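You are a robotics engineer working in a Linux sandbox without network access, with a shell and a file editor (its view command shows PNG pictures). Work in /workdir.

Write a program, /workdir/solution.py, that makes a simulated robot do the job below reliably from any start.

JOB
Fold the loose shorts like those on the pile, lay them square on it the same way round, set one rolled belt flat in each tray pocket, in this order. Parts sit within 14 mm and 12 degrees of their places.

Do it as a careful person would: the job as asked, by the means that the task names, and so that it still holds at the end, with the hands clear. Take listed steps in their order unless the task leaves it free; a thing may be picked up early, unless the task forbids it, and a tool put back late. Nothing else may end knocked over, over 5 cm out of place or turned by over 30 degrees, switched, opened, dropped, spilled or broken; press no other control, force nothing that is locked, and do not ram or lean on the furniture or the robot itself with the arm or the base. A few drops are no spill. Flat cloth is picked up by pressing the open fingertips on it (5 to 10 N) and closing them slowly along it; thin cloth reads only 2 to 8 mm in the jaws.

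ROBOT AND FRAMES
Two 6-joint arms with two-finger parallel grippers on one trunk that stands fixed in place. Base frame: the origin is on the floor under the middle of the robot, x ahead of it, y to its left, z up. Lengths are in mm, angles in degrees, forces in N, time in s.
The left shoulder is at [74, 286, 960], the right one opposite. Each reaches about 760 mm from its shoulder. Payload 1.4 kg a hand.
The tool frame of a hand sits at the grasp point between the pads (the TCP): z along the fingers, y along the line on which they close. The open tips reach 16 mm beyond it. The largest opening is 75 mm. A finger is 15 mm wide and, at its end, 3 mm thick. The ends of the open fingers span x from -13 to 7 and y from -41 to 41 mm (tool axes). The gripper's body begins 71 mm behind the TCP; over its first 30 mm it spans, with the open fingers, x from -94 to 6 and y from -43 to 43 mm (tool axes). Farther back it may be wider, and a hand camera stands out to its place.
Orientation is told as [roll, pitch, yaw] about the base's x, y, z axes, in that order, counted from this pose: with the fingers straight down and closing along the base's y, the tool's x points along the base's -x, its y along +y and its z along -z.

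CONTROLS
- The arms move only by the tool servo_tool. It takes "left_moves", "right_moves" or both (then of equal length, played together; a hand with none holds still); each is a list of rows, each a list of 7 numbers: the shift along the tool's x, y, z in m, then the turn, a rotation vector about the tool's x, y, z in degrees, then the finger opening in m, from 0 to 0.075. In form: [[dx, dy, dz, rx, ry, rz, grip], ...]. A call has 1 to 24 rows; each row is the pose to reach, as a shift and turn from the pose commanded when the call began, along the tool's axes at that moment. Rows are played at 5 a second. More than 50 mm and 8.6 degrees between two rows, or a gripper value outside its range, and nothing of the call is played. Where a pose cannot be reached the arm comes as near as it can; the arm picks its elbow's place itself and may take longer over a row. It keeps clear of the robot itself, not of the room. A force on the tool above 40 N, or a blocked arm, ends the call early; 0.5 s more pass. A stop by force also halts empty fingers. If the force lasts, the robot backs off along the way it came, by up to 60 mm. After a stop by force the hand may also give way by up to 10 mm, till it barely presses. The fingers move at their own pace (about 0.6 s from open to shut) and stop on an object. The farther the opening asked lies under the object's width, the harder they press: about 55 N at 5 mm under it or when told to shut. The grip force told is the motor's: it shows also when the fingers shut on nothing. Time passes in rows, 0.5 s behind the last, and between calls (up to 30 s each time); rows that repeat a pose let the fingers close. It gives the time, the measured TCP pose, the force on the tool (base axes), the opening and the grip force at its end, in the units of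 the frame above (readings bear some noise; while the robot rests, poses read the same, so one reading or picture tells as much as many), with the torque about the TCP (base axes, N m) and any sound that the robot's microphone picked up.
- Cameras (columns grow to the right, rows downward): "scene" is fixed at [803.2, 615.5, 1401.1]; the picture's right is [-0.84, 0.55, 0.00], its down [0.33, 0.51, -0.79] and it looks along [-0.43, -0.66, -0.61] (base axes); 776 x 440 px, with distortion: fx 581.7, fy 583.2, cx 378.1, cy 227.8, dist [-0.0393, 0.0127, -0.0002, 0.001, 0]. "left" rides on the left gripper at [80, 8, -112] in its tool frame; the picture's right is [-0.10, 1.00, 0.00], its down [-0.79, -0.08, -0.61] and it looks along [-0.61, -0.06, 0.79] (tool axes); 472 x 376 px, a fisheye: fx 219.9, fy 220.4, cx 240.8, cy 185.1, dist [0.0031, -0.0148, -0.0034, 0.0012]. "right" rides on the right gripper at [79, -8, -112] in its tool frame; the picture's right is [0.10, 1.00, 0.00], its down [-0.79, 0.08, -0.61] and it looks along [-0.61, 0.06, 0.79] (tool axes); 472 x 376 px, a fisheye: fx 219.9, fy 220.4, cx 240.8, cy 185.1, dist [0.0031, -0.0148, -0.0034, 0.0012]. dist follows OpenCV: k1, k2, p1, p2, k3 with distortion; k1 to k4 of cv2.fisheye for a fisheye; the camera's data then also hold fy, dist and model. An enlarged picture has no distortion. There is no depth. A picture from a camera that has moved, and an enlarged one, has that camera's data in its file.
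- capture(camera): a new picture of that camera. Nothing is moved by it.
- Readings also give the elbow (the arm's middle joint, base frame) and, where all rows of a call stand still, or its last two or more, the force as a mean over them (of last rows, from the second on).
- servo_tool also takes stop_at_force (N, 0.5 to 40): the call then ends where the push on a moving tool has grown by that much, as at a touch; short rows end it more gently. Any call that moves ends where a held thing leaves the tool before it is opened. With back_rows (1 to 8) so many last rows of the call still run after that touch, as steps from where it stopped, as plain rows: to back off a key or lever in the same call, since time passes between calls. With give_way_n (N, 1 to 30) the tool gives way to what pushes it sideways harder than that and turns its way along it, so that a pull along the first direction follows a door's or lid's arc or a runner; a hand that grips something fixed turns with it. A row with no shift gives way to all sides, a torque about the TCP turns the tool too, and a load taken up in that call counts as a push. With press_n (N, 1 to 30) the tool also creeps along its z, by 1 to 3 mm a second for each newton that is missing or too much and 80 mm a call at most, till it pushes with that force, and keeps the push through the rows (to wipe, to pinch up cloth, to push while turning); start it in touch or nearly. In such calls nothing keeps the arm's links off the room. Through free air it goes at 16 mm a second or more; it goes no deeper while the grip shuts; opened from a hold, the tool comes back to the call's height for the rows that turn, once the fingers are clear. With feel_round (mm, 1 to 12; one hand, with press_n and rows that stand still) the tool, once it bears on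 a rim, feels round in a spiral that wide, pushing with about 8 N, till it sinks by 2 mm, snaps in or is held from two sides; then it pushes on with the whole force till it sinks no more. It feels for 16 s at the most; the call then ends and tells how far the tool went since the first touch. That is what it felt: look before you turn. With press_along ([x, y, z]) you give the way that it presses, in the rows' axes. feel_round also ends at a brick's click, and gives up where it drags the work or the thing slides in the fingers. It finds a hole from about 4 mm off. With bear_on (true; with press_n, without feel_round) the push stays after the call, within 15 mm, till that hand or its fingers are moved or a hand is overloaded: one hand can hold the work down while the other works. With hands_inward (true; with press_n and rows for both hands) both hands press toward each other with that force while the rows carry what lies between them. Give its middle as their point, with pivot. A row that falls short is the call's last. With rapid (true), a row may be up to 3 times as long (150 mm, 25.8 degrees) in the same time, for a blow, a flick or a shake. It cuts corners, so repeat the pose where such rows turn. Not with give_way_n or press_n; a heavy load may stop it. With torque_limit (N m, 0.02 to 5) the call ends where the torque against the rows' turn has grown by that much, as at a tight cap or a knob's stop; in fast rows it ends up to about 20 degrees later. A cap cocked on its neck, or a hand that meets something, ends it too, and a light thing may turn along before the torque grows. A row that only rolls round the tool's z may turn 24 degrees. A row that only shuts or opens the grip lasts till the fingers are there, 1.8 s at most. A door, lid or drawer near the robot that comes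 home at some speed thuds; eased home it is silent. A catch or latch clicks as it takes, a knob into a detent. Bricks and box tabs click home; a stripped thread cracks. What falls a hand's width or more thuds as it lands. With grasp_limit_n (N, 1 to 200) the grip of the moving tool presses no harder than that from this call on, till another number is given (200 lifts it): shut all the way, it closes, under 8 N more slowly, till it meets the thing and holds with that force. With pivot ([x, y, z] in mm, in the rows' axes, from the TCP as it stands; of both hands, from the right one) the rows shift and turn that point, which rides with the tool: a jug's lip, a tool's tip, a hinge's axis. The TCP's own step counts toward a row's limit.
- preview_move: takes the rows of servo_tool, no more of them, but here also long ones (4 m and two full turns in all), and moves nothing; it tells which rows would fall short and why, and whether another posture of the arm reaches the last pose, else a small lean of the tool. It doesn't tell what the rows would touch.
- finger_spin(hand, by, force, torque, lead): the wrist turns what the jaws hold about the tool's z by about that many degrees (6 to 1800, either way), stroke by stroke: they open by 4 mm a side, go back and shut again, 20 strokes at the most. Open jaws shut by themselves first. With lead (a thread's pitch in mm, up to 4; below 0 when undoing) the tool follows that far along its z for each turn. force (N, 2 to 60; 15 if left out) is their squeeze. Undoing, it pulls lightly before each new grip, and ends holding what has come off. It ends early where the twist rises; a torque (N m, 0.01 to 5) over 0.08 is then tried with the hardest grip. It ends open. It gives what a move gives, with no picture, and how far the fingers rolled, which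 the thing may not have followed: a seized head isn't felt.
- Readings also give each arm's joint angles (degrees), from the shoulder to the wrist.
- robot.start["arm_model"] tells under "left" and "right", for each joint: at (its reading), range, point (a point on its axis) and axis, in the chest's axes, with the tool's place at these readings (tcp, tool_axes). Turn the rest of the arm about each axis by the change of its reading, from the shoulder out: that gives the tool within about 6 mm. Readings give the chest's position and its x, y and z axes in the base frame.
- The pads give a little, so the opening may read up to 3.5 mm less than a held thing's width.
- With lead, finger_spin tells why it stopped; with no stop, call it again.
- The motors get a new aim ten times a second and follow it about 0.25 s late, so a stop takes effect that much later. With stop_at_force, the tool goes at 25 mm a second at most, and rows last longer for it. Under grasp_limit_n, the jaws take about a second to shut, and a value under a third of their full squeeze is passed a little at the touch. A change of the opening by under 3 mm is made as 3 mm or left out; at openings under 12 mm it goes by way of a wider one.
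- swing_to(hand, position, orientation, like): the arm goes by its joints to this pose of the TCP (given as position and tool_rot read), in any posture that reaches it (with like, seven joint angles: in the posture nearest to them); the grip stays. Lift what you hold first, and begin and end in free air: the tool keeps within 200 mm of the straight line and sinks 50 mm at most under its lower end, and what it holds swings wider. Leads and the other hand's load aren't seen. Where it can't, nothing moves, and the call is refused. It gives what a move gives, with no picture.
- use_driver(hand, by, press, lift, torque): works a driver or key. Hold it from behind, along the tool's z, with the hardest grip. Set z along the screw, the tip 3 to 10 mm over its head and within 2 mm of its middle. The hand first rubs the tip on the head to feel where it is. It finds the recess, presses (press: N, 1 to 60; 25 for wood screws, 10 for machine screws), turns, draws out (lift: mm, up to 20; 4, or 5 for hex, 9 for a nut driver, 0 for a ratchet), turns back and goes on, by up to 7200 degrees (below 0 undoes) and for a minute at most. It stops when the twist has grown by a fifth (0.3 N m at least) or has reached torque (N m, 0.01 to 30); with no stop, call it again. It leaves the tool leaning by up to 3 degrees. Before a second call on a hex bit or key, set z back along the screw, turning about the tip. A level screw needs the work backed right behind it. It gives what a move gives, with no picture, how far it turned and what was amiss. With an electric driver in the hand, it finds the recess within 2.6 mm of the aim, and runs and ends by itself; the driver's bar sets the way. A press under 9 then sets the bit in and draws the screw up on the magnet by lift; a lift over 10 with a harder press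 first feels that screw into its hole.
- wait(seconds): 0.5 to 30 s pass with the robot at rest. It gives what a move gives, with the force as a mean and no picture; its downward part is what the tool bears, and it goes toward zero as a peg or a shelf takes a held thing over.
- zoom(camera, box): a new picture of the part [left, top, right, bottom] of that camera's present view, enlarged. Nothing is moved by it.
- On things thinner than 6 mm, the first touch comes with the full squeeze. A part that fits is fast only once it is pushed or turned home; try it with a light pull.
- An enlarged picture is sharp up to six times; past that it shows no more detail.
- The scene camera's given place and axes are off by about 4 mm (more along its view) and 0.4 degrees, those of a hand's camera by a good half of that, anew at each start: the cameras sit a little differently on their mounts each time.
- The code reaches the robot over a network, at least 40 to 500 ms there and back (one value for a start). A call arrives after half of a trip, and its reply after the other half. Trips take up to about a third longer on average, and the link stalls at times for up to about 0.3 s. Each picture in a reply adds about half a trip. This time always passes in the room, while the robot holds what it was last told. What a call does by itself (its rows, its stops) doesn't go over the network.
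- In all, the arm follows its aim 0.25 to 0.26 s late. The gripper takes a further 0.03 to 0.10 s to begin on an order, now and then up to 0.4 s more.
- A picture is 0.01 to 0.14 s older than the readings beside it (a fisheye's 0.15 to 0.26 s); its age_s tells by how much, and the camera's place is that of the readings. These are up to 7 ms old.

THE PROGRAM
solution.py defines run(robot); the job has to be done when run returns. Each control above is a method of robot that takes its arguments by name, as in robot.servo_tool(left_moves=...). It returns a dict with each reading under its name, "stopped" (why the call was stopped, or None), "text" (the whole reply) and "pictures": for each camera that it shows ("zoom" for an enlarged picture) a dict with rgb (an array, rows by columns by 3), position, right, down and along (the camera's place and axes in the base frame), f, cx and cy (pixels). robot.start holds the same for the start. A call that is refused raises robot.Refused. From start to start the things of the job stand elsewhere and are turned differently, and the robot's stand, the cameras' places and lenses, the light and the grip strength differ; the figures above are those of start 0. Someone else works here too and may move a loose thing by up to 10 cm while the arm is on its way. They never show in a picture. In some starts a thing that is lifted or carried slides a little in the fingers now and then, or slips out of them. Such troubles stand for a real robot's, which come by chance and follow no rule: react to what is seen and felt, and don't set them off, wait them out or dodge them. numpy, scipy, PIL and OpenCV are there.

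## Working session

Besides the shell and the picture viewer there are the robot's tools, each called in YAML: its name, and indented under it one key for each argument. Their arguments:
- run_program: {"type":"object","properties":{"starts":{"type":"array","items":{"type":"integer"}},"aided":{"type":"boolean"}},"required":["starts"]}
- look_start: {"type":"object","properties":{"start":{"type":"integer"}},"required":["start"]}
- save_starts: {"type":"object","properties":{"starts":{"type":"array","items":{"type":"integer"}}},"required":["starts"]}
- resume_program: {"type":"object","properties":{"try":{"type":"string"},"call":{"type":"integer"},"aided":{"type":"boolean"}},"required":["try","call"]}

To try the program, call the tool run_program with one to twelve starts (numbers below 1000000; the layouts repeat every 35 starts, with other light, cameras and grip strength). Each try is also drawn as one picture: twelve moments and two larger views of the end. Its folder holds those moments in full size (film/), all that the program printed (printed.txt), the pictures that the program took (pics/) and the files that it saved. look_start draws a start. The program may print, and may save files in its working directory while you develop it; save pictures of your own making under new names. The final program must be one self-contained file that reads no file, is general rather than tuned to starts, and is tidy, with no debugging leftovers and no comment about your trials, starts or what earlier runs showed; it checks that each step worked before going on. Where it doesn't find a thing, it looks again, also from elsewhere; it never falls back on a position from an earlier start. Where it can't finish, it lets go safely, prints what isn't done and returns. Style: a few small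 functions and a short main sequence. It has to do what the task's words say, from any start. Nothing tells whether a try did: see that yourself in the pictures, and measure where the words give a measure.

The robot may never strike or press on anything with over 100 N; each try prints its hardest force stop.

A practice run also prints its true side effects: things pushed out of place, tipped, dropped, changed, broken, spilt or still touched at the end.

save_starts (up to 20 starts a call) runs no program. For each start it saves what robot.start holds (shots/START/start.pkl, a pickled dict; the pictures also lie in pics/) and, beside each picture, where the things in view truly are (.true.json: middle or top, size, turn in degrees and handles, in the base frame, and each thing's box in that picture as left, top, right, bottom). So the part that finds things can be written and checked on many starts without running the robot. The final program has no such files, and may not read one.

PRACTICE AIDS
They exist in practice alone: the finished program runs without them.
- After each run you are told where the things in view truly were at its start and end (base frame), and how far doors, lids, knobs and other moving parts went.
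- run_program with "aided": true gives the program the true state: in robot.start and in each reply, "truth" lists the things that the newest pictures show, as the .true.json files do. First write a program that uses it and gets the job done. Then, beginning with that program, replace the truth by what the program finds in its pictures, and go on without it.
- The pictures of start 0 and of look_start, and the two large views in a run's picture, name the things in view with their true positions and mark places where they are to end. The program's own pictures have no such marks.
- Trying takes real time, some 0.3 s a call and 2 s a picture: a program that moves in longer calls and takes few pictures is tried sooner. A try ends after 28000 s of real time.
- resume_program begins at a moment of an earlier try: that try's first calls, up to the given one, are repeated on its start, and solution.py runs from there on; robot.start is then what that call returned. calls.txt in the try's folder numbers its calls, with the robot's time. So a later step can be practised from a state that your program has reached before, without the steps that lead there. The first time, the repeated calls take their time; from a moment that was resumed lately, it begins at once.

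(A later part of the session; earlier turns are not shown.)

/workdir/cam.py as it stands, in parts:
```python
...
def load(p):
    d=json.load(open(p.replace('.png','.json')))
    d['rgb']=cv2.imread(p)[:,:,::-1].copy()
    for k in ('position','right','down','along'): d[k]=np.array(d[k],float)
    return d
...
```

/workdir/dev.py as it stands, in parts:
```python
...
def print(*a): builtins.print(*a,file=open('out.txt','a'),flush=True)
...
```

```bash
cd /workdir; cat dev.py mk.py x2.py off.py lay.py mont.py; echo ------; cat lib1.py
```

```text
# ======== development wrapper
import pickle,time,traceback
np.set_printoptions(precision=1,suppress=True,linewidth=200)
import builtins
def print(*a): builtins.print(*a,file=open('out.txt','a'),flush=True)
LOG=[];STATES=[];NOW={'t':0};T0=time.time()
_call,_look=Rig.call,Rig.look
def call(s,control,**a):
    r=_call(s,control,**a);NOW['t']=r.get('time_s',NOW['t']);NOW['r']=r
    ex=[l[:170] for l in r['text'].split('\n') if l and not l.startswith(('left_','right_','chest','time_s','left joints','right joints','truth','stops so far'))] if control in('servo_tool','swing_to') else []
    if ex or r.get('stopped'): print('   !!',NOW['t'],control,r.get('stopped'),ex)
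    return r
def look(s,hand=None,box=None):
    v=_look(s,hand,box);r=NOW['r'];pic=dict(r['pictures']['zoom' if box else v.name])
    import sys;f=sys._getframe(1);tag=f.f_code.co_name+'<'+f.f_back.f_code.co_name
    e=dict(pic=pic,cam=v.name,q=v.q,opening=v.opening,truth=r.get('truth'),t=NOW['t'],tag=tag,cal=(s.left.errors,s.right.errors,s.mounts,s.wood),pose={h.name:h.pose() for h in s.hands})
    pic['rgb']=cv2.imencode('.png',pic['rgb'])[1]
    LOG.append(e);open('log.pkl','ab').write(pickle.dumps(e));v.truth=r.get('truth');v.index=len(LOG)-1
    return v
Rig.call,Rig.look=call,look
def say(rig,tag,*hs):
    for h in hs or rig.hands:
        p,R=h.pose();print(f"{tag} t={NOW['t']} {h.name[0]} p={p} e={p-h.goal[0]} re={twist(R@h.goal[1].T)} w={h.width} q={h.q.astype(int)}")
def mark(rig,world,name):
    st=dict(hands=[h.__dict__ for h in rig.hands],mounts=rig.mounts,wood=rig.wood,scores=rig.scores,world=world.__dict__)
    STATES.append((name,NOW['t'],pickle.dumps(st)));pickle.dump(STATES,open('states.pkl','wb'));print('==',name,'t',NOW['t'],'real',int(time.time()-T0))
def restore(robot):
    import zlib,base64
    st=pickle.loads(zlib.decompress(base64.b64decode(STATE)));rig=Rig.__new__(Rig);rig.robot=robot;rig.mounts=st['mounts'];rig.wood=st['wood'];rig.scores=st['scores']
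    rig.left,rig.right=rig.hands=tuple(Hand.__new__(Hand) for _ in 'lr')
    for h,d in zip(rig.hands,st['hands']): h.__dict__=d
    world=World();world.__dict__.update(st['world']);return rig,world
def steps(robot,*fs):
    rig,world=restore(robot) if STATE else (Rig(robot),World())
    names=[f.__name__ for f in fs]
    try:
        for f in fs[names.index(FROM) if FROM in names else 0:]:
            mark(rig,world,f.__name__);f(rig,world)
        mark(rig,world,'end')
    except Exception: print(traceback.format_exc()[-1500:]);builtins.print(traceback.format_exc()[-150:])
    rig.look()
def traced(name,after=None):
    f=globals()[name]
    def g(*a,**k):
        r=f(*a,**k)
        short=lambda x: x.name if isinstance(x,Hand) else '' if isinstance(x,(Rig,World,View)) else 'R' if getattr(x,'shape',0)==(3,3) else '..' if getattr(x,'size',0)>24 else '('+' '.join(map(short,x))+')' if isinstance(x,(tuple,list)) else '{'+' '.join(short(k)+':'+short(v) for k,v in x.items())+'}' if isinstance(x,dict) else f'{x:.1f}' if isinstance(x,float) else str(x)
        print(f"{NOW['t']:.0f} {name}",short(a),'->',short(r))
        if after: after(*a)
        return r
    globals()[name]=g
#!/usr/bin/env python3
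# mk.py exp.py [run stage]
import sys,glob,pickle,zlib,base64
st=fr=None
if len(sys.argv)>2:
    R=glob.glob(f'runs/{sys.argv[2]}*')[0];calls=[l.split() for l in open(R+'/calls.txt')];fr=sys.argv[3]
    S=[s for s in pickle.load(open(R+'/states.pkl','rb')) if s[0]==fr][-1];st=base64.b64encode(zlib.compress(S[2])).decode()
    print(R,'call',max([int(l[0]) for l in calls if float(l[1])<=S[1]+0.05]),'t',S[1])
    if len(sys.argv)>4: fr=sys.argv[4]
src='\n\n'.join(open(f).read() for f in sorted(glob.glob('src/[a-z]_*.py')))
open('solution.py','w').write(src if sys.argv[1]=='final' else src+open('dev.py').read()+f'STATE={st!r}\nFROM={fr!r}\n'+open(sys.argv[1]).read())
for n in 'sight_belt carry_belt check_tray plan_table filling_place'.split(): traced(n)
traced('lower',lambda rig,h,*a: say(rig,'   low',h));traced('rise',lambda rig,h,*a: print('     w',h.width))
def touch(rig,world):
    print(world.belts,world.tray,world.edge)
    for h in rig.hands[::-1]:
        for x,t in ((400,10),(600,40)):
            p=at((x,world.waist[1]-180*(h is rig.right)-120*(h is rig.left)))
            R=tool(h.bearing(p),max(t,h.tilt_for(p)));lower(rig,h,tips_at(p+15*UP,R),0);rig.move({h:tips_at(p,R)},rows=4,push=3,hold=2)
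            q,R=h.pose();print('touch',h.name,q-tips_at(p,R)[0]);rise(rig,h)
        rig.rest(h)
    h=rig.right;p=at((600,world.waist[1]-120))
    for t in (65,80):
        R=tool(h.bearing(p),t);lower(rig,h,(p+90*UP,R),0);rig.move({h:(p+10*UP,R)},step=6,hold=2)
        q,R=h.pose();print('boom',t,np.degrees(np.arccos(-R[2,2])),q,q+R@CAMERA,NOW['r']['right_wrist_force']);rig.look();rise(rig,h,100)
    rig.rest(h)
def run(robot): steps(robot,survey,clear_table,touch,fill_tray)
# offline helpers
import glob,pickle,json,sys,numpy as np,cv2
from mont import mont
np.set_printoptions(precision=2,suppress=True,linewidth=200)
exec(''.join(open(f).read()+'\n\n' for f in sorted(glob.glob('/workdir/src/[a-y]_*.py'))))
class Fake:
    class Refused(Exception): pass
    def __init__(s,start): s.start=start
def start(s):
    d=pickle.load(open(f'/workdir/shots/{s}/start.pkl','rb'));rig=Rig(Fake(d));V={}
    for h in (rig.left,rig.right,None):
        n=h.name if h else 'scene';V[n]=View(rig,h,d['pictures'][n]);rig.wood[n]=V[n].wood_colour()
    return rig,V
def entries(R):
    L=[];f=open(R+'/log.pkl','rb')
    while True:
        try: L.append(pickle.load(f))
        except Exception: return L
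def replay(run,s,raw=False):
    R=glob.glob(f'/workdir/runs/{run}*_start{s}')[0];L=entries(R)
    d=pickle.load(open(f'/workdir/shots/{s%35}/start.pkl','rb'));rig=Rig(Fake(d));V=[]
    try:
        st=pickle.loads(pickle.load(open(R+'/states.pkl','rb'))[0][2])
        for h,dd in zip(rig.hands,st['hands']): h.__dict__.update(dd)
    except Exception as e: print(e)
    for e in L:
        h={'left':rig.left,'right':rig.right,'scene':None}[e['cam']];e['pic']['rgb']=cv2.imdecode(e['pic']['rgb'],1)
        if not raw: rig.left.errors,rig.right.errors,rig.mounts,_=e['cal']
        rig.wood=e['cal'][3]
        if h: h.q,h.width=e['q'],e['opening']
        v=View(rig,h,e['pic']);v.truth=e['truth'];v.e=e;V.append(v)
    return rig,V
def truths(V,name): return np.array(list({tuple(t['centre']) for v in V for t in v.truth or [] if t['name']==name}))
import json,glob,pickle,numpy as np,cv2
def things(s):
    T={}
    for c in ['scene','left','right']:
        for t in json.load(open(f'shots/{s}/pics/000_{c}.true.json'))['things']: T[(t['name'],tuple(t['centre']))]=t
    for f in glob.glob(f'runs/*_start{s}/survey.json'):
        for e in json.load(open(f)):
            for t in e['truth']: T[(t['name'],tuple(t['centre']))]=t
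    return list(T.values())
def rect(c,size,yaw):
    a=np.radians(yaw);R=np.array([[np.cos(a),-np.sin(a)],[np.sin(a),np.cos(a)]])
    return np.array(c[:2])+(np.array([[1,1],[1,-1],[-1,-1],[-1,1]])*np.array(size[:2])/2)@R.T
if __name__=='__main__':
    from mont import mont
    ims=[];k=0.21
    for s in range(35):
        T=things(s);im=np.full((int(1000*k),int(1850*k),3),60,np.uint8)
        P=lambda p:np.round(np.stack([(1200-np.asarray(p)[...,1])*k,(1000-np.asarray(p)[...,0])*k],-1)).astype(np.int32)
        cl=sorted([t['centre'] for t in T if t['name']=='clip body'])
        if cl:
            x0=cl[0][0]-80;y1=cl[0][1]+1260
            cv2.fillPoly(im,[P([[x0,y1],[x0+700,y1],[x0+700,-900],[x0,-900]])],(150,190,220))
        for t in T:
            n=t['name']
            if 'own_corners' in t: cv2.fillPoly(im,[P(np.array(t['corners'])[:,:2])],(200,140,90));cv2.circle(im,tuple(map(int,P(t['own_corners'][3][:2]))),2,(0,0,255),-1)
            elif 'size' in t: cv2.fillPoly(im,[P(rect(t['centre'],t['size'],t['yaw']))],(120,60,20) if 'folded' in n else (0,110,255) if 'tray' in n else (20,60,40) if 'belt' in n else (200,0,200))
        for y in (300,-300):
            for r in (550,700): cv2.circle(im,tuple(map(int,P([60,y]))),int(r*k),(0,255,0) if y>0 else (0,0,255),1)
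        ims.append(im)
    mont(ims,'v/a.png',5,1,[str(i) for i in range(35)])
import sys,cv2,numpy as np
def mont(files,out,cols,scale=1.0,labels=None):
    ims=[cv2.imread(f) if isinstance(f,str) else f for f in files]
    h=max(i.shape[0] for i in ims);w=max(i.shape[1] for i in ims)
    rows=(len(ims)+cols-1)//cols
    M=np.zeros((rows*h,cols*w,3),np.uint8)
    for k,i in enumerate(ims):
        i=i.copy()
        l=labels[k] if labels else (files[k][-30:] if isinstance(files[k],str) else str(k))
        cv2.putText(i,l,(3,14),0,0.45,(0,255,255),1)
        M[k//cols*h:k//cols*h+i.shape[0],k%cols*w:k%cols*w+i.shape[1]]=i
    if scale!=1: M=cv2.resize(M,None,fx=scale,fy=scale,interpolation=cv2.INTER_AREA if scale<1 else cv2.INTER_CUBIC)
    cv2.imwrite(out,M)
if __name__=='__main__':
    mont(sys.argv[4:],sys.argv[1],int(sys.argv[2]),float(sys.argv[3]))
------
import time,pickle
import numpy as np, cv2
from scipy.spatial.transform import Rotation as Rot
np.set_printoptions(precision=1,suppress=True,linewidth=200)
DOWN=np.diag([-1.,1,-1])
BASE={'left':np.array([60.,300]),'right':np.array([60.,-300])}
STIFF=np.radians([80,80,80,10,10,10])
CAL={'right':np.array([-0.34,-2.13,2.01,-2.05,-1.47,-1.78, 0,.09,0,.15,0,.3, 0,-.14,-.04,-.7,1.1,-2.]),'left':np.array([-0.59,1.97,-2.32,2.52,-0.44,0.57, 0,0,.09,.01,.54,.85, -.15,-.39,-.03,1.4,1.1,-6.1])}
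def rot(rpy): return Rot.from_euler('xyz',rpy,degrees=True).as_matrix()@DOWN
def rpy(R): return Rot.from_matrix(R@DOWN).as_euler('xyz',degrees=True)
def Rz(a): return Rot.from_euler('z',a,degrees=True).as_matrix()
def Ry(a): return Rot.from_euler('y',a,degrees=True).as_matrix()
def Rx(a): return Rot.from_euler('x',a,degrees=True).as_matrix()
def ori(az,tilt,roll=0): return Rz(az)@Ry(-tilt)@DOWN@Rz(roll)
def azim(side,p): d=np.array(p[:2])-BASE[side];return np.degrees(np.arctan2(d[1],d[0]))
def dirv(a): return np.array([np.cos(np.radians(a)),np.sin(np.radians(a)),0])
UP=np.array([0,0,1.])
class Arm:
    def __init__(s,start,side):
        m=start['arm_model'][side];s.k=k=[0,1,3,4,5,6];s.side=side
        s.at=np.array(m['at'])[k];s.lim=np.array(m['range'])[k]
        s.pt=np.array(m['point'])[k]+start['chest position'];s.ax=np.array(m['axis'])[k];s.ax/=np.linalg.norm(s.ax,axis=1)[:,None]
        s.tcp=np.array(m['tcp'])+start['chest position'];s.R0=Rot.from_matrix(np.array(m['tool_axes']).T).as_matrix();s.cal=CAL[side]
    def fk(s,q):
        R=np.eye(3);t=np.zeros(3);A=[];P=[]
        Rs=Rot.from_rotvec(s.ax*np.radians(q-s.at)[:,None]).as_matrix()
        for i in range(6):
            A.append(R@s.ax[i]);P.append(R@s.pt[i]+t)
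            t=t+R@(s.pt[i]-Rs[i]@s.pt[i]);R=R@Rs[i]
        return R@s.tcp+t,R@s.R0,np.array(A),np.array(P)
    def ik(s,p,R,q,it=40,margin=1):
        for _ in range(it):
            pp,RR,A,P=s.fk(q)
            e=np.r_[p-pp,200*Rot.from_matrix(R@RR.T).as_rotvec()]
            if np.abs(e).max()<0.3:break
            J=np.r_[np.cross(A,pp-P).T,200*A.T]
            dq=np.degrees(J.T@np.linalg.solve(J@J.T+100*np.eye(6),e))
            q=np.clip(q+dq/max(1,np.abs(dq).max()/25),s.lim[:,0]+margin,s.lim[:,1]-margin)
        return q,np.linalg.norm(e)
    def dq(s,q):
        p,R,ax,pt=s.fk(q)
        ms=[(2,(pt[1]+pt[2])/2,1.3),(3,(pt[2]+pt[3])/2,1.0),(4,pt[4],0.45),(6,p+R@[0,0,-110],0.8),(6,p+R@[80,0,-112],0.06)]
        tau=sum((np.arange(6)<k)*(ax*np.cross(c-pt,[0,0,-9.81e-3*m])).sum(1) for k,c,m in ms)
        return s.cal[:6]+s.cal[6:12]*tau
    def shifted(s,q,dq,p,R):
        a,A=s.fk(q)[:2];b,B=s.fk(q+dq)[:2];E=B@A.T
        return b+E@(p-a),E@R
    def near(s,p,R,q):
        "joints that reach p with the turn as near to R as the limits allow"
        d=s.dq(q);lo=s.lim[:,0]+d+[3,3,25,4,8,3];hi=s.lim[:,1]+d-[3,3,6,4,8,3];q=np.clip(q,lo,hi);w=25
        for _ in range(60):
            pp,RR,A,P=s.fk(q)
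            e=np.r_[p-pp,w*Rot.from_matrix(R@RR.T).as_rotvec()];J=np.r_[np.cross(A,pp-P).T,w*A.T];free=np.ones(6,bool)
            for _ in range(3):
                K=J*free;dq=np.degrees(np.linalg.solve(K.T@K+20*np.eye(6),K.T@e))
                stuck=(q<=lo)&(dq<0)|(q>=hi)&(dq>0)
                if not stuck.any(): break
                free&=~stuck
            qn=np.clip(q+dq/max(1,np.abs(dq).max()/10),lo,hi);done=np.abs(qn-q).max()<0.05;q=qn
            if done: break
        pp,RR=s.fk(q)[:2]
        return q,pp,RR
    def command(s,p,R,q,F=None):
        q,pp,RR=s.near(p,R,q);d=-s.dq(q)
        if F is not None:
            _,_,ax,pt=s.fk(q);d=d+np.cross(ax,pp+16*RR[:,2]-pt)@F/1000/STIFF
        return (*s.shifted(q,d,pp,RR),q,np.linalg.norm(pp-p)>4)
def axes(pic): return np.array([pic['right'],pic['down'],pic['along']],float)
class Bot:
    def __init__(s,robot,start=None):
        s.r=robot;s.last=robot.start;s.cmd={};s.goal={};s.grip={};s.t0=time.time();s.log=[];s.verbose=1;s.strict=1
        s.arm={h:Arm(robot.start if 'arm_model' in robot.start else MODEL,h) for h in BASE};s.trim={h:np.zeros(3) for h in BASE};s.push={h:0 for h in BASE}
        for h in BASE: s.sync(h);s.grip[h]=s.last[h+'_gripper_width']*(s.last[h+'_gripper_width']>12)
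        s.load={h:0 for h in BASE};s.states=[]
        if STATE: s.cmd,s.goal,s.grip,s.trim,s.push,s.load=pickle.loads(STATE)
    def sync(s,h): s.push[h]=0;s.cmd[h]=s.read(h);s.goal[h]=s.pose(h)
    def read(s,h): return np.array(s.last[h+'_position'],float),rot(s.last[h+'_tool_rot'])
    def q(s,h): return np.array(s.last[h+'_joint angles'])[s.arm[h].k]
    def pose(s,h): a=s.arm[h];q=s.q(h);return a.shifted(q,a.dq(q),*s.read(h))
    def report(s,hs,tag=''):
        r=s.last
        for h in hs:
            p,R=s.pose(h);c,C=s.goal[h]
            if tag: print(f"{tag} t={r['time_s']} {h[0]} p={p} e={p-c} re={Rot.from_matrix(R@C.T).as_rotvec(degrees=True)} F={r[h+'_wrist_force']} w={r[h+'_gripper_width']} q={s.q(h).astype(int)}")
        ex=[l[:150] for l in r['text'].split('\n') if not l.startswith(('left_','right_','chest','time_s','left joints','right joints','truth','stops so far'))]
        if ex or r['stopped']: print('   !!',r['stopped'],ex)
    def play(s,paths,tag='',**kw):
        n=len(next(iter(paths.values())))
        for i in range(0,n,24):
            a={};end={};told=0
            for h,path in paths.items():
                p0,R0=s.cmd[h];q=s.q(h);rows=[];pl,Rl=p0,R0
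                lim=3 if kw.get('rapid') else 1
                for p,R,g,F in path[i:i+24]:
                    c,C,q,bad=s.arm[h].command(p+s.trim[h],R,q,F)
                    if bad and not told: print('   unreachable?',tag,h,p,q);told=1
                    d=np.linalg.norm(c-pl);w=Rot.from_matrix(Rl.T@C).as_rotvec(degrees=True)
                    k=min(1,lim*49.5/max(d,1e-6),lim*8.5/max(np.linalg.norm(w),1e-6))
                    pl,Rl=pl+(c-pl)*k,Rl@Rot.from_rotvec(w*k,degrees=True).as_matrix()
                    rows.append([*map(float,R0.T@(pl-p0)/1000),*map(float,Rot.from_matrix(R0.T@Rl).as_rotvec(degrees=True)),float(g)/1000])
                a[h+'_moves']=rows;end[h]=(pl,Rl,p,R,g)
            s.last=s.r.servo_tool(**a,**kw)
            for h,(c,C,p,R,g) in end.items(): s.cmd[h]=(c,C);s.goal[h]=(p,R);s.grip[h]=g
            s.report(paths,tag if i+24>=n else '')
            if s.last['stopped'] or any('out of reach' in k for k in s.last):
                for h in paths: s.sync(h)
            s.states.append((s.last['time_s'],pickle.dumps((s.cmd,s.goal,s.grip,s.trim,s.push,s.load))));pickle.dump(s.states,open('states.pkl','wb'))
            if s.last['stopped'] or any('out of reach' in k for k in s.last):
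                if s.strict and 'left the tool' not in str(s.last['stopped']): s.snap('scene');raise SystemExit
                break
        return s.last
    def go(s,tag='',step=44,turn=7.8,n=1,hold=0,push=0,load=None,**kw):
        T={h:kw.pop(h) for h in BASE if h in kw}
        T={h:(v if isinstance(v,list) else [v]) for h,v in T.items()}
        if load is not None: s.load.update({h:load for h in T})
        paths={h:[] for h in T};cur={h:(*s.goal[h],s.grip[h]) for h in T};f0={h:s.push[h] for h in T}
        for k in range(len(next(iter(T.values())))):
            m=n;seg={}
            for h in T:
                t=T[h][k];p0,R0,g0=cur[h]
                p=p0 if t[0] is None else np.array(t[0],float);R=R0 if t[1] is None else t[1];g=t[2] if len(t)>2 else g0
                w=Rot.from_matrix(R0.T@R).as_rotvec();seg[h]=(p0,R0,g0,p,w,g);cur[h]=(p,R,g)
                m=max(m,int(np.ceil(np.linalg.norm(p-p0)/step)),int(np.ceil(np.degrees(np.linalg.norm(w))/turn)))
            for h,(p0,R0,g0,p,w,g) in seg.items():
                paths[h]+=[(p0+(p-p0)*u,R0@Rot.from_rotvec(w*u).as_matrix(),g0+(g-g0)*u,-UP*(f0[h]+(push-s.load[h]-f0[h])*u)) for u in np.arange(1,m+1)/m];f0[h]=s.push[h]=push-s.load[h]
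        for h in paths: paths[h]+=[paths[h][-1]]*hold
        return s.play(paths,tag,**kw)
    def settle(s,*hs,tol=2.5,tag=''):
        for _ in range(3):
            e={h:s.goal[h][0]-s.pose(h)[0] for h in hs}
            if max(np.linalg.norm(v) for v in e.values())<tol: break
            for h in hs: s.trim[h]=np.clip(s.trim[h]+0.8*e[h],-25,25)
            s.go(**{h:(None,None) for h in hs},n=2)
        s.report(hs,tag)
    def snap(s,cam='scene',box=None):
        r=s.r.zoom(camera=cam,box=box) if box else s.r.capture(camera=cam)
        T=[t for t in r.get('truth',[]) if 'own_corners' in t]
        if T:
            t=T[0];s.T=np.array(t['own_corners'])
            m=str(s.T.astype(int).tolist())+f" neck {t.get('neck')} open {t['lies_open']} top {t['top_z']}"
            s.N=np.array(t.get('neck'));s.tr=t
            if m!=getattr(s,'m','') and s.verbose: print('   T',m);s.m=m
        pic=dict(r['pictures']['zoom' if box else cam])
        if cam!='scene':
            a=s.arm[cam];q=s.q(cam);R=s.pose(cam)[1]
            p,M=a.shifted(q,a.dq(q),np.array(pic['position'],float),axes(pic).T)
            pic['position']=p+R@a.cal[15:];pic['right'],pic['down'],pic['along']=(Rot.from_rotvec(R@a.cal[12:15],degrees=True).as_matrix()@M).T
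        s.log.append(dict(pic=pic,cam=cam,truth=r.get('truth'),pose={h:s.pose(h) for h in BASE}));pickle.dump(s.log,open('log.pkl','wb'))
        return pic
    def look(s,P,size=200):
        "scene zoom around a point"
        pic=s.log[0]['pic'] if s.log and s.log[0]['cam']=='scene' and s.log[0]['pic']['rgb'].shape[0]==440 else SCENE
        c=axes(pic)@(np.array(P,float)-pic['position']);u=c[:2]/c[2]*pic['f']+[pic['cx'],pic['cy']];w=size/c[2]*pic['f']
        b=[max(0,u[0]-w*.7),max(0,u[1]-w*.45),min(776,u[0]+w*.7),min(440,u[1]+w*.45)]
        return s.snap('scene',[int(x) for x in b])
    def rows(s,tag='',**kw):
        T={h:kw.pop(h) for h in BASE if h in kw}
        return s.play({h:[(np.array(t[0],float),t[1],t[2] if len(t)>2 else s.grip[h],UP*s.load[h]) for t in v] for h,v in T.items()},tag,**kw)
def tcp_for(tip,R): 
    "TCP that puts the lowest edge of the shut tips at this point"
    return np.array(tip,float)-16*R[:,2]+UP*abs(R[2,0])*3
def pinch_ori(h,p,close,tilt):
    "tool turned so that the jaws close level along the azimuth close, leaning outward as far as that allows"
    az=azim(h,p);a=(close-90-az+90)%180-90+az
    return ori(a,tilt,0)
def pinch(b,h,tip,R,opening=40,force=7,rows=8,watch=None):
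    p=tcp_for(tip,R)
    b.go(**{h:(p+UP*25,R,opening)},step=30,hold=1);b.settle(h)
    b.go(**{h:(p,R)},n=4);b.go(**{h:(None,None)},n=8,push=force,tag='press')
    if watch: watch()
    b.go(**{h:(None,None,0)},n=rows,hold=3,push=force,tag='pinch')
    if watch: watch()
    b.go(**{h:(p+UP*15,R)},n=4,tag='raise');b.trim[h][:]=0
MODEL= {'arm_model': {'left': {'at': [49.69, 28.47, 0.0, 68.45, 82.78, 89.63, 49.44], 'range': [[-148.0, 173.0], [-88.0, 118.0], [0.0, 0.0], [2.0, 175.0], [-88.0, 88.0], [2.0, 178.0], [-118.0, 118.0]], 'point': [[60.0, 300.0, -40.9], [72.9, 284.7, 0.0], [72.9, 284.7, 0.0], [154.3, 188.8, 232.1], [316.3, -2.2, 262.1], [342.2, -32.6, 188.3], [316.5, -2.8, 152.8]], 'axis': [[0.0, 0.0, -1.0], [0.7626, 0.6469, 0.0], [0.0, 0.0, 0.0], [0.7626, 0.6469, 0.0], [0.7626, 0.6469, 0.0], [0.6469, -0.7626, 0.0051], [0.0016, 0.0081, 1.0]], 'slides': [False, False, False, False, False, False, False], 'tcp': [272.3, -3.7, 21.9], 'tool_axes': [[-1.0, 0.0044, 0.0016], [0.0044, 1.0, -0.0081], [-0.0016, -0.0081, -1.0]]}, 'right': {'at': [2.83, 4.21, 0.0, 99.97, 75.74, 89.8, 2.78], 'range': [[-148.0, 173.0], [-88.0, 118.0], [0.0, 0.0], [2.0, 175.0], [-88.0, 88.0], [2.0, 178.0], [-118.0, 118.0]], 'point': [[60.0, -300.0, -40.9], [80.0, -299.0, 0.0], [80.0, -299.0, 0.0], [99.3, -298.0, 263.3], [351.3, -285.6, 261.4], [390.8, -283.6, 187.5], [351.4, -285.5, 152.1]], 'axis': [[0.0, 0.0, 1.0], [-0.0494, 0.9988, 0.0], [0.0, 0.0, 0.0], [-0.0494, 0.9988, 0.0], [-0.0494, 0.9988, 0.0], [-0.9988, -0.0494, -0.0013], [0.0011, 0.0036, -1.0]], 'slides': [False, False, False, False, False, False, False], 'tcp': [307.6, -285.0, 21.1], 'tool_axes': [[-1.0, -0.0008, -0.0011], [-0.0008, 1.0, 0.0036], [0.0011, 0.0036, -1.0]]}}, 'chest position': [0.1, 0.1, 960.0]}
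SCENE= {'position': [759.4, -568.5, 1651.6], 'right': [0.7033, 0.7109, 0.0], 'down': [0.5805, -0.5743, -0.5772], 'along': [-0.4104, 0.4059, -0.8166], 'f': 418.4, 'cx': 378.1, 'cy': 227.8}
def lean(h,p,least=10): return max(least,np.interp(np.hypot(*(np.array(p[:2])-BASE[h])),[430,490,550,610,670,720],[0,10,25,40,55,70]))
def carry(b,h,P,Q,z=740):
    R=ori(azim(h,P),lean(h,P));R2=ori(azim(h,Q),lean(h,P))
    p=np.array([*P,758.])-16*R[:,2];q=np.array([*Q,z+20.])-16*R2[:,2]
    b.go(**{h:[(p+UP*90,R,75),(p+UP*30,R)]},hold=1);b.go(**{h:(p,R)},n=2,hold=1)
    b.go(**{h:(None,None,0)},n=1,hold=2)
    b.go(**{h:[(p+UP*60,R),(q+UP*60,R2),(q+UP*15,R2),(q,R2)]},hold=1)
    b.go(**{h:[(None,None,70),(None,None),(q+UP*80,R2)]});b.trim[h][:]=0
def pinch2(b,T,force=7,rows=7,watch=None):
    "T: hand -> (tip,R,opening)"
    P={h:tcp_for(t[0],t[1]) for h,t in T.items()}
    b.go(**{h:[(P[h]+UP*110,T[h][1],T[h][2]),(P[h]+UP*25,None)] for h in T},hold=1);b.settle(*T)
    b.go(**{h:(P[h]-UP*4,None) for h in T},n=4);b.go(**{h:(None,None) for h in T},n=7,push=force,tag='press')
    if watch: watch()
    b.go(**{h:(None,None,0) for h in T},n=rows,hold=2,push=force,tag='pinch')
    if watch: watch()
    b.go(**{h:(P[h]+UP*15,None) for h in T},n=4)
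    for h in T: b.trim[h][:]=0
def can(b,**T):
    a={}
    for h,v in T.items():
        p0,R0=b.cmd[h];q=b.q(h);rows=[]
        for p,R in (v if isinstance(v,list) else [v]):
            c,C,q,bad=b.arm[h].command(np.array(p,float),R,q)
            rows.append([*map(float,R0.T@(c-p0)/1000),*map(float,Rot.from_matrix(R0.T@C).as_rotvec(degrees=True)),0.04])
        a[h+'_moves']=rows
    return b.r.preview_move(**a)['text']
def arc(P,Q,H,R0,R1,n=6):
    w=Rot.from_matrix(R0.T@R1).as_rotvec();out=[]
    for u in np.arange(1,n+1)/n:
        k=(1-np.cos(u*np.pi))/2;R=R0@Rot.from_rotvec(w*k).as_matrix()
        out.append((tcp_for(P+(Q-P)*k+UP*H*np.sin(u*np.pi),R),R))
    return out
def banked(R,out,rise,w,most=22):
    "R turned about its level heading so that the finger on the side out is lower by rise at opening w"
    y=R[:,1]*np.sign(R[:,1]@out);ax=np.cross(UP,y);ax/=np.linalg.norm(ax)
    a=min(np.radians(most),np.arcsin(min(1,rise/max(w,1e-3))))
    return Rot.from_rotvec(ax*a).as_matrix()@R
def edge2(b,T,force=8,rows=8,watch=None):
    "T: hand -> (tip,R,opening,out,rise)"
    def at(h,w,dz=0):
        tip,R,w0,out,rise=T[h];Q=banked(R,np.array(out,float),rise,w)
        return (tcp_for(np.array(tip,float)+UP*(dz+rise/2),Q),Q,w)
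    b.go(**{h:[at(h,T[h][2],110),at(h,T[h][2],30)] for h in T},hold=1);b.settle(*T)
    b.go(**{h:at(h,T[h][2],0) for h in T},n=3);b.go(**{h:(None,None) for h in T},n=6,push=force,tag='press')
    if watch: watch()
    b.go(**{h:(None,None,0) for h in T},n=rows,hold=2,push=force,tag='pinch')
    if b.last['stopped']: b.go(**{h:(None,None,0) for h in T},hold=2,push=force/2,tag='again')
    if watch: watch()
    b.go(**{h:at(h,T[h][2],20)[:2] for h in T},n=4,tag='raise')
    for h in T: b.trim[h][:]=0
def scoop_ori(inward,bank,tilt,h):
    "fingers lean by bank toward inward (azimuth) and by tilt along the edge, away from the robot; jaws close across the edge"
    s=1 if np.sin(np.radians(inward))>0 else -1
    return Rz(inward-90*s)@Rx(s*bank)@ori(0,tilt)
def low_tip(R,w):
    "offset from the TCP to the tip of the lower finger"
    return 16*R[:,2]-np.sign(R[2,1])*(w/2+2)*R[:,1]-UP*abs(R[2,0])*4
def scoop(b,T,force=3,w=26,before=15,depth=25,watch=None):
    "T: hand -> (edge point, inward azimuth, bank, tilt)"
    R={h:scoop_ori(*t[1:],h) for h,t in T.items()}
    def at(h,s,dz,g): return (np.array(T[h][0],float)+dirv(T[h][1])*s+UP*dz-low_tip(R[h],g),R[h],g)
    b.go(**{h:[at(h,-before,90,w),at(h,-before,25,w)] for h in T},hold=1);b.settle(*T)
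    b.go(**{h:at(h,-before,0,w) for h in T},n=5,hold=1,push=force,tag='down')
    if watch: watch()
    b.go(**{h:at(h,depth,0,w) for h in T},n=8,hold=1,push=force,tag='slide')
    if watch: watch()
    b.go(**{h:at(h,depth,2,0) for h in T},n=4,hold=2,push=1,tag='shut')
    b.go(**{h:at(h,depth-10,20,0) for h in T},n=3,tag='raise')
    if watch: watch()
    for h in T: b.trim[h][:]=0
    return R
from scipy.optimize import least_squares
def trail(path,phi,L):
    out=[phi]
    for d in np.diff(path,axis=0):
        phi+=np.hypot(*d)*np.sin(np.arctan2(d[1],d[0])-phi)/L;out.append(phi)
    return np.array(out)
def plan_tow(P0,phi0,P1,phi1,L=230,rmax=700):
    t=np.linspace(0,1,41)[:,None];P0=np.array(P0[:2],float);P1=np.array(P1[:2],float)
    def curve(x): return (1-t)**3*P0+3*t*(1-t)**2*x[:2]+3*t*t*(1-t)*x[2:]+t**3*P1
    def res(x):
        p=curve(x);phi=trail(p,np.radians(phi0),L);d=np.diff(p,axis=0)
        off=np.degrees((np.arctan2(d[:,1],d[:,0])-phi[:-1]+np.pi)%(2*np.pi)-np.pi)
        return np.r_[3*(np.degrees(phi[-1])-phi1),0.02*off,0.5*np.maximum(abs(off)-60,0),np.maximum(np.hypot(*(p-BASE['left']).T)-rmax,0),0.05*np.hypot(*d.T)]
    x=least_squares(res,np.r_[P0+(P1-P0)/3+[80,0],P1-200*dirv(phi1)[:2]]).x
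    p=curve(x);return p,np.degrees(trail(p,np.radians(phi0),L))
def leaned(h,p,R,extra=0):
    "R leaned outward as far as the reach needs"
    out=dirv(azim(h,p));have=np.degrees(np.arctan2(R[:,2]@out,-R[2,2]));need=lean(h,p,-90)+extra
    return Rot.from_rotvec(np.cross(out,UP)*max(0,need-have),degrees=True).as_matrix()@R
```

```bash
cd /workdir; for f in e29 e31 e32 e37 e39 e40; do echo "#### $f"; cat $f.py; done; echo; cat lib0.py
```

```text
#### e29
def run(robot):
    b=Bot(robot)
    yc=-15;X=680
    b.load['left']=1.8;b.load['right']=1.8
    def both(x,z,t): return ([x,yc+182,z],ori(-15,t)),([x,yc-182,z],ori(15,t,-75))
    P=[both(300,1260,75),both(200,1235,70),both(420,990,35),both(X-30,790,35),both(X,762,35)]
    b.go(left=[([420,130,1380],ori(-35,95)),P[0][0],P[1][0]],right=[([380,-90,1200],ori(30,70,-45)),P[0][1],P[1][1]],step=30)
    b.go(left=[p[0] for p in P[2:]],right=[p[1] for p in P[2:]],step=35,load=0,hold=1,tag='laid')
    b.go(left=(None,None,25),right=(None,None,25),n=1,hold=1)
    b.go(left=[([X+5,yc+178,850],None),([400,330,1000],ori(0,15))],right=[([X+15,yc-178,850],None),([300,-450,1000],ori(0,15,0))])
    b.look([450,yc,740],600)
#### e31
def run(robot):
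    b=Bot(robot)
    G=np.array([278,258,741.]);Q=np.array([278,-300,752.])
    b.go(left=([300,560,1050],ori(40,15)),right=([330,-100,950],ori(40,20),40))
    R=ori(72,33)
    pinch2(b,dict(right=(G,R,36)))
    b.look(G,200)
    path=arc(G+UP*15,Q,170,R,ori(72,25),8)
    b.go(right=path[:4],step=30,load=1,tag='half');b.look([450,0,740],600)
    b.go(right=path[4:],step=30,load=0,hold=1,tag='over');b.look([450,0,740],600)
    b.go(right=(None,None,25),n=1,hold=1)
    b.go(right=[(path[-1][0]+[0,-25,80],None),([300,-450,1000],ori(0,15))])
    b.look([450,-20,740],600)
#### e32
def run(robot):
    b=Bot(robot)
    G=np.array([516,30,741.]);Q=np.array([680,-190,756.])
    R=ori(37,25)
    pinch2(b,dict(right=(G,R,40)))
    b.look(G,200)
    path=arc(G+UP*15,Q,110,R,ori(20,40),6)
    b.go(right=path[:3],step=25,load=1,tag='half');b.look([450,-100,740],450)
    b.go(right=path[3:],step=25,load=0,hold=1,tag='over');b.look([450,-100,740],450)
    b.go(right=(None,None,25),n=1,hold=1)
    b.go(right=[(path[-1][0]+[0,-15,80],None),([300,-450,1000],ori(0,15))])
    b.look([450,-100,740],500)
#### e37
def run(robot):
    b=Bot(robot)
    for x,y in ((450,-265),(560,-225),(330,-295)):
        R=Rx(-20)@ori(0,lean('right',(x,y),5))
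        p=np.array([x,y,742+13.])
        b.go(right=[(tcp_for(p+[0,75,60],R),R,0)],hold=1)
        b.go(right=[(tcp_for(p+[0,75,0],R),R,0)],n=3,hold=1);b.settle('right',tol=1.5,tag='low')
        b.go(right=[(tcp_for(p+[0,-45,0],R),R,0)],step=20,hold=1,tag='swept')
        b.go(right=[(tcp_for(p+[0,-45,70],R),R,0),([300,-450,1000],ori(0,15))]);b.trim['right'][:]=0
        b.look([450,-170,740],420)
#### e39
def run(robot):
    b=Bot(robot)
    C=[438,-22,739];S=[445,-288,743]
    R=scoop(b,dict(left=(C,-90,45,0),right=(S,90,45,0)),w=52,depth=20,force=2)
    if min(b.last['left_gripper_width'],b.last['right_gripper_width'])<1: return
    u=-8;E=np.array([372,50,0.])
    def both(s,z,bank,yaw,t=0,w=122):
        c=E+dirv(u)*s+UP*z;return (c+dirv(u+90)*w,scoop_ori(u-90+yaw,bank,t,0)),(c-dirv(u+90)*w,scoop_ori(u+90-yaw,bank,t,0))
    P=[both(100,900,65,15),both(230,1020,75,30),both(290,1020,80,35)]
    b.go(left=[p[0] for p in P],right=[p[1] for p in P],step=30,load=1.8,hold=3,tag='hang')
    P=[both(280,990,80,35),both(230,950,75,25),both(75,800,60,5,15),both(35,775,55,0,20),both(0,770,55,0,20)]
    b.go(left=[p[0] for p in P],right=[p[1] for p in P],step=25,load=0,hold=1,tag='laid')
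    b.go(right=(None,None,20),left=(None,None,20),n=1,hold=1)
    P=[both(-5,795,55,0,20,175),both(-5,850,55,0,20,195)]
    b.go(right=[p[1] for p in P]+[([300,-450,1000],ori(0,15))],left=[p[0] for p in P]+[([330,300,1000],ori(0,15))])
    b.look([470,50,740],400)
#### e40
def run(robot):
    b=Bot(robot)
    u=-8;K=np.array([359,175,0.]);G=K-dirv(u+90)*35+UP*739
    R=scoop(b,dict(left=(G,u-12,30,5)),w=75,depth=15,before=12,force=2)['left']
    b.snap('left');b.look([470,50,740],400)
    U=-3;Kt=np.array([532,429,0])-139*dirv(U)+158*dirv(U+90);P0=b.pose('left')[0];P1=Kt+Rz(U-u)@(P0-K)
    p,phi=plan_tow(P0,u+136,P1,U+136);print(p[::4],phi[::4])
    s=np.r_[0,np.cumsum(np.hypot(*np.diff(p,axis=0).T))]
    z=np.interp(s,[0,80,s[-1]-80,s[-1]],[P0[2],815,815,800])
    W=[([*p[i],z[i]],leaned('left',p[i],Rz(phi[i]-phi[0])@R)) for i in range(2,41,2)]
    for k in range(0,20,5):
        b.go(left=W[k:k+5],step=22,load=0.7,hold=1,tag='tow');print(phi[2*k+10]-136);b.look([*(W[k+4][0][:2]+np.array([100,-130])),760],450)
    b.settle('left',tag='end')
    b.go(left=(np.array(W[-1][0])-UP*8,None),load=0);b.go(left=(None,None,45),n=2,hold=1)
    R=W[-1][1];q=np.array(W[-1][0])-50*R[:,2]-20*dirv(U)
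    b.go(left=[(q,None),(q+UP*80,None),([250,650,1000],ori(40,15))])
    b.look([520,420,760],400)
    for t in b.log[-1]['truth']:
        if 'folded' in t['name'] or 'own_corners' in t: print(t)

import time
import numpy as np, cv2
from scipy.spatial.transform import Rotation as Rot
np.set_printoptions(precision=1,suppress=True,linewidth=200)
DOWN=np.diag([-1.,1,-1])
BASE={'left':np.array([60.,300]),'right':np.array([60.,-300])}
def rot(rpy): return Rot.from_euler('xyz',rpy,degrees=True).as_matrix()@DOWN
def rpy(R): return Rot.from_matrix(R@DOWN).as_euler('xyz',degrees=True)
def Rz(a): return Rot.from_euler('z',a,degrees=True).as_matrix()
def Ry(a): return Rot.from_euler('y',a,degrees=True).as_matrix()
def Rx(a): return Rot.from_euler('x',a,degrees=True).as_matrix()
def ori(az,tilt,roll=0): return Rz(az)@Ry(-tilt)@DOWN@Rz(roll)
def azim(side,p): d=np.array(p[:2])-BASE[side];return np.degrees(np.arctan2(d[1],d[0]))
def mintilt(side,p):
    r=np.hypot(*(np.array(p[:2])-BASE[side]))-20;z=p[2]-960
    for t in range(0,130,2):
        c,s=np.cos(np.radians(t)),np.sin(np.radians(t))
        w=np.array([r-240*s+44*c,z+240*c+44*s]);d=np.hypot(*w)
        if d<505:
            fore=np.degrees(np.arctan2(w[1],w[0])-np.arccos(np.clip((d*d+252.3**2-264**2)/(2*d*252.3),-1,1)))-13.76
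            if fore+90-t<84: return t
def nat(side,p,tilt=None,roll=0): return np.array(p,float),ori(azim(side,p),mintilt(side,p) if tilt is None else tilt,roll)
class Bot:
    def __init__(s,robot):
        s.r=robot;s.last=robot.start;s.cmd={};s.grip={};s.t0=time.time()
        for h in BASE: s.cmd[h]=s.pose(h);s.grip[h]=75. if s.last[h+'_gripper_width']>60 else 0.
    def pose(s,h): return np.array(s.last[h+'_position'],float),rot(s.last[h+'_tool_rot'])
    def report(s,hs,tag=''):
        r=s.last
        for h in hs:
            p,R=s.pose(h);c,C=s.cmd[h]
            print(f"{tag} t={r['time_s']} real={time.time()-s.t0:.0f} {h} p={p} err={p-c} rerr={Rot.from_matrix(R@C.T).as_rotvec(degrees=True)} F={r[h+'_wrist_force']} w={r[h+'_gripper_width']} gf={r[h+'_grip_force']} q={r[h+'_joint angles']}")
        ex=[l for l in r['text'].split('\n') if not l.startswith(('left_','right_','chest','time_s','left joints','right joints'))]
        if ex or r['stopped']: print('   !!',r['stopped'],ex)
    def play(s,paths,tag='',**kw):
        n=len(next(iter(paths.values())))
        for i in range(0,n,24):
            a={}
            for h,path in paths.items():
                p0,R0=s.cmd[h]
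                a[h+'_moves']=[[*map(float,R0.T@(p-p0)/1000),*map(float,Rot.from_matrix(R0.T@R).as_rotvec(degrees=True)),float(g)/1000] for p,R,g in path[i:i+24]]
            s.last=s.r.servo_tool(**a,**kw)
            for h,path in paths.items():
                p,R,g=path[i:i+24][-1];s.cmd[h]=(p,R);s.grip[h]=g
            s.report(paths,tag)
            bad=s.last['stopped'] or 'press_n' in kw or 'stop_at_force' in kw or any('out of reach' in k for k in s.last)
            if bad:
                for h in paths: s.cmd[h]=s.pose(h)
            if s.last['stopped']: break
        return s.last
    def go(s,tag='',step=45,turn=8,n=1,hold=0,**kw):
        T={h:kw.pop(h) for h in BASE if h in kw}
        T={h:(v if isinstance(v,list) else [v]) for h,v in T.items()}
        paths={h:[] for h in T};cur={h:(*s.cmd[h],s.grip[h]) for h in T}
        for k in range(len(next(iter(T.values())))):
            m=n;seg={}
            for h in T:
                t=T[h][k];p0,R0,g0=cur[h]
                p=p0 if t[0] is None else np.array(t[0],float);R=R0 if t[1] is None else t[1];g=t[2] if len(t)>2 else g0
                w=Rot.from_matrix(R0.T@R).as_rotvec();seg[h]=(p0,R0,g0,p,w,g);cur[h]=(p,R,g)
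                m=max(m,int(np.ceil(np.linalg.norm(p-p0)/step)),int(np.ceil(np.degrees(np.linalg.norm(w))/turn)))
            for h,(p0,R0,g0,p,w,g) in seg.items():
                paths[h]+=[(p0+(p-p0)*u,R0@Rot.from_rotvec(w*u).as_matrix(),g0+(g-g0)*u) for u in np.arange(1,m+1)/m]
        for h in paths: paths[h]+=[paths[h][-1]]*hold
        return s.play(paths,tag,**kw)
    def snap(s,cam='scene',box=None):
        r=s.r.zoom(camera=cam,box=box) if box else s.r.capture(camera=cam)
        for t in r.get('truth',[]):
            if 'own_corners' in t: print('   T',np.array(t['own_corners']).astype(int).tolist(),'neck',t.get('neck'),'open',t['lies_open'],'top',t['top_z'],{k:v for k,v in t.items() if k not in('name','box','own_corners','neck','lies_open','top_z','corners','centre')})
        return r['pictures']['zoom' if box else cam]
    def rows(s,tag='',**kw):
        T={h:kw.pop(h) for h in BASE if h in kw}
        return s.play({h:[(np.array(t[0],float),t[1],t[2] if len(t)>2 else s.grip[h]) for t in v] for h,v in T.items()},tag,**kw)
    def truth(s):
        r=s.r.capture(camera='scene')
        return np.array([t for t in r['truth'] if 'own_corners' in t][0]['own_corners'])
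```

```bash
cd /workdir; for f in e26 e27 e28 e25; do echo "#### $f"; cat $f.py; done; ls runs | tail -80 | tr '\n' ' '; python3 - <<'E'
import json
for t in json.load(open('shots/5/pics/000_scene.true.json'))['things']:
    if 'own_corners' in t or 'fold' in t['name']: print(t)
E
```

```text
#### e26
def run(robot):
    b=Bot(robot)
    M=[660,-2,741];A=[652,-155,741]
    RM=ori(-18,44);RA=ori(8,32)
    edge2(b,dict(left=(M,RM,56,[0,1,0],12),right=(A,RA,64,[0,-1,0],16)),watch=None)
    yc=-20
    def both(x,z,t,w=78): return ([x,yc+w,z],ori(-30,t)),([x,yc-w,z],ori(30,t))
    P=[both(610,870,45),both(440,1100,55),both(300,1250,70),both(215,1240,70)]
    b.go(left=[p[0] for p in P[:1]],right=[p[1] for p in P[:1]],step=30,load=1,tag='up')
    b.go(left=[p[0] for p in P[1:3]],right=[p[1] for p in P[1:3]],step=35,load=1.8,hold=2,tag='hang');b.look([300,yc,1000],500)
    P=[both(215,1240,70),both(430,990,40),both(650,790,40),both(680,765,42)]
    b.go(left=[p[0] for p in P[:1]],right=[p[1] for p in P[:1]],step=25,hold=3);b.look([230,yc,1000],500)
    b.go(left=[p[0] for p in P[1:]],right=[p[1] for p in P[1:]],step=35,load=0,hold=1,tag='laid');b.look([450,yc,740],450)
    b.go(left=(None,None,25),right=(None,None,25),n=1,hold=1)
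    b.go(left=[([675,yc+85,850],None),([450,330,1000],ori(-20,25))],right=[([675,yc-85,850],None),([300,-450,1000],ori(0,15))])
    b.look([450,yc,740],450)
#### e27
def run(robot):
    b=Bot(robot)
    C=[442,74,741];S=[440,-142,741]
    edge2(b,dict(left=(C,ori(-10,12),50,[0,1,0],10),right=(S,ori(8,12),75,[0,-1,0],17)),watch=None)
    yc=-30
    def both(x,z,t,w=108): return ([x,yc+w,z],ori(-20,t)),([x,yc-w,z],ori(20,t))
    P=[both(470,900,25),both(560,1030,42),both(650,1050,50)]
    b.go(left=[p[0] for p in P],right=[p[1] for p in P],step=30,load=1.8,hold=4,tag='hang');b.look([640,yc,900],400);b.snap('left')
    P=[both(640,1015,48),both(570,975,42),both(380,790,18),both(340,772,15)]
    b.go(left=[p[0] for p in P],right=[p[1] for p in P],step=25,load=0,hold=1,tag='laid');b.look([450,yc,740],400)
    b.go(right=(None,None,25),n=1,hold=1)
    b.go(right=[([335,yc-115,850],None),([300,-450,1000],ori(0,15))])
    b.look([450,yc,740],400)
#### e28
def run(robot):
    b=Bot(robot)
    b.go(left=[([340,130,785],ori(-20,15)),([370,230,815],ori(-20,15)),([440,330,820],ori(-25,18))],step=22,load=0.5,hold=1,tag='a');b.look([480,250,760],450)
    b.go(left=[([490,420,815],ori(-20,18)),([490,500,810],ori(-10,20))],step=22,hold=1,tag='b');b.look([500,380,760],450)
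    b.go(left=[([460,560,800],ori(0,18)),([405,585,795],ori(10,15))],step=22,hold=1,tag='c',load=0)
    b.go(left=(None,None,25),n=1,hold=1)
    b.go(left=[([395,590,880],None),([300,650,1000],ori(30,15))])
    b.look([520,420,760],400)
    for t in b.log[-1]['truth']:
        if 'folded' in t['name'] or 'own_corners' in t: print(t)
#### e25
def run(robot):
    b=Bot(robot);b.look([450,30,740],600)
    B=b.T[2].copy();A=b.T[3].copy();M=(A+B)/2
    path=[]
    for a in np.radians([20,45,70,90,110,135,160,180]):
        p=M+(A-M)*np.cos(a)+np.array([-125,0,75])*abs(np.sin(a))**.8+UP*12;k=a/np.pi
        p[0]-=10*k;R=ori(-15-22*k,30+0*k if k<.6 else 30+(k-.6)/.4*36);path.append((tcp_for(p,R),R))
    b.go(left=path[:4],step=30,tag='half');b.look([450,30,740],600)
    b.go(left=path[4:],step=30,hold=1,tag='over')
    b.go(left=(None,None,25),n=1,hold=1)
    b.go(left=[(path[-1][0]+[-20,15,80],None),([450,330,1000],ori(0,25))])
    b.look([450,30,740],600)
007_start14 007_start18 007_start2 007_start27 007_start30 007_start31 007_start34 007_start4 007_start6 007_start9 008_start5 009_start5 010_start5 011_start5 012_start5 013_start5 014_start0 015_start9 016_start40 016_start5 016_start75 017_start5 018_start5 019_start5 020_start5 021_start5 022_start5 023_start5 024_start5 025_start5 026_start5 027_start5 028_start5 029_start5 030_start5 031_start5 032_start5 033_start5 034_start5 035_start5 036_start5 037_start5 038_start5 039_start5 040_start5 041_start5 042_start5 043_start5 044_start5 045_start5 046_start5 047_start5 048_start5 049_start5 050_start5 051_start5 052_start5 053_start5 054_start5 055_start5 056_start5 057_start5 058_start0 058_start12 058_start14 058_start18 058_start2 058_start20 058_start25 058_start26 058_start30 058_start31 058_start5 058_start6 059_start12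 059_start14 059_start2 059_start26 059_start30 059_start5 {'name': 'blue work shorts', 'centre': [489.0, 44.0, 773.0], 'corners': [[536.0, 166.0, 741.0], [382.0, 111.0, 779.0], [438.0, -71.0, 744.0], [606.0, -17.0, 749.0]], 'top_z': 855.0, 'own_corners': [[443.0, 60.0, 741.0], [441.0, -54.0, 741.0], [548.0, -76.0, 747.0], [583.0, 44.0, 742.0]], 'lies_open': 0.18, 'neck': [511.0, -30.0, 741.0], 'box': [423, 189, 511, 282]}
```

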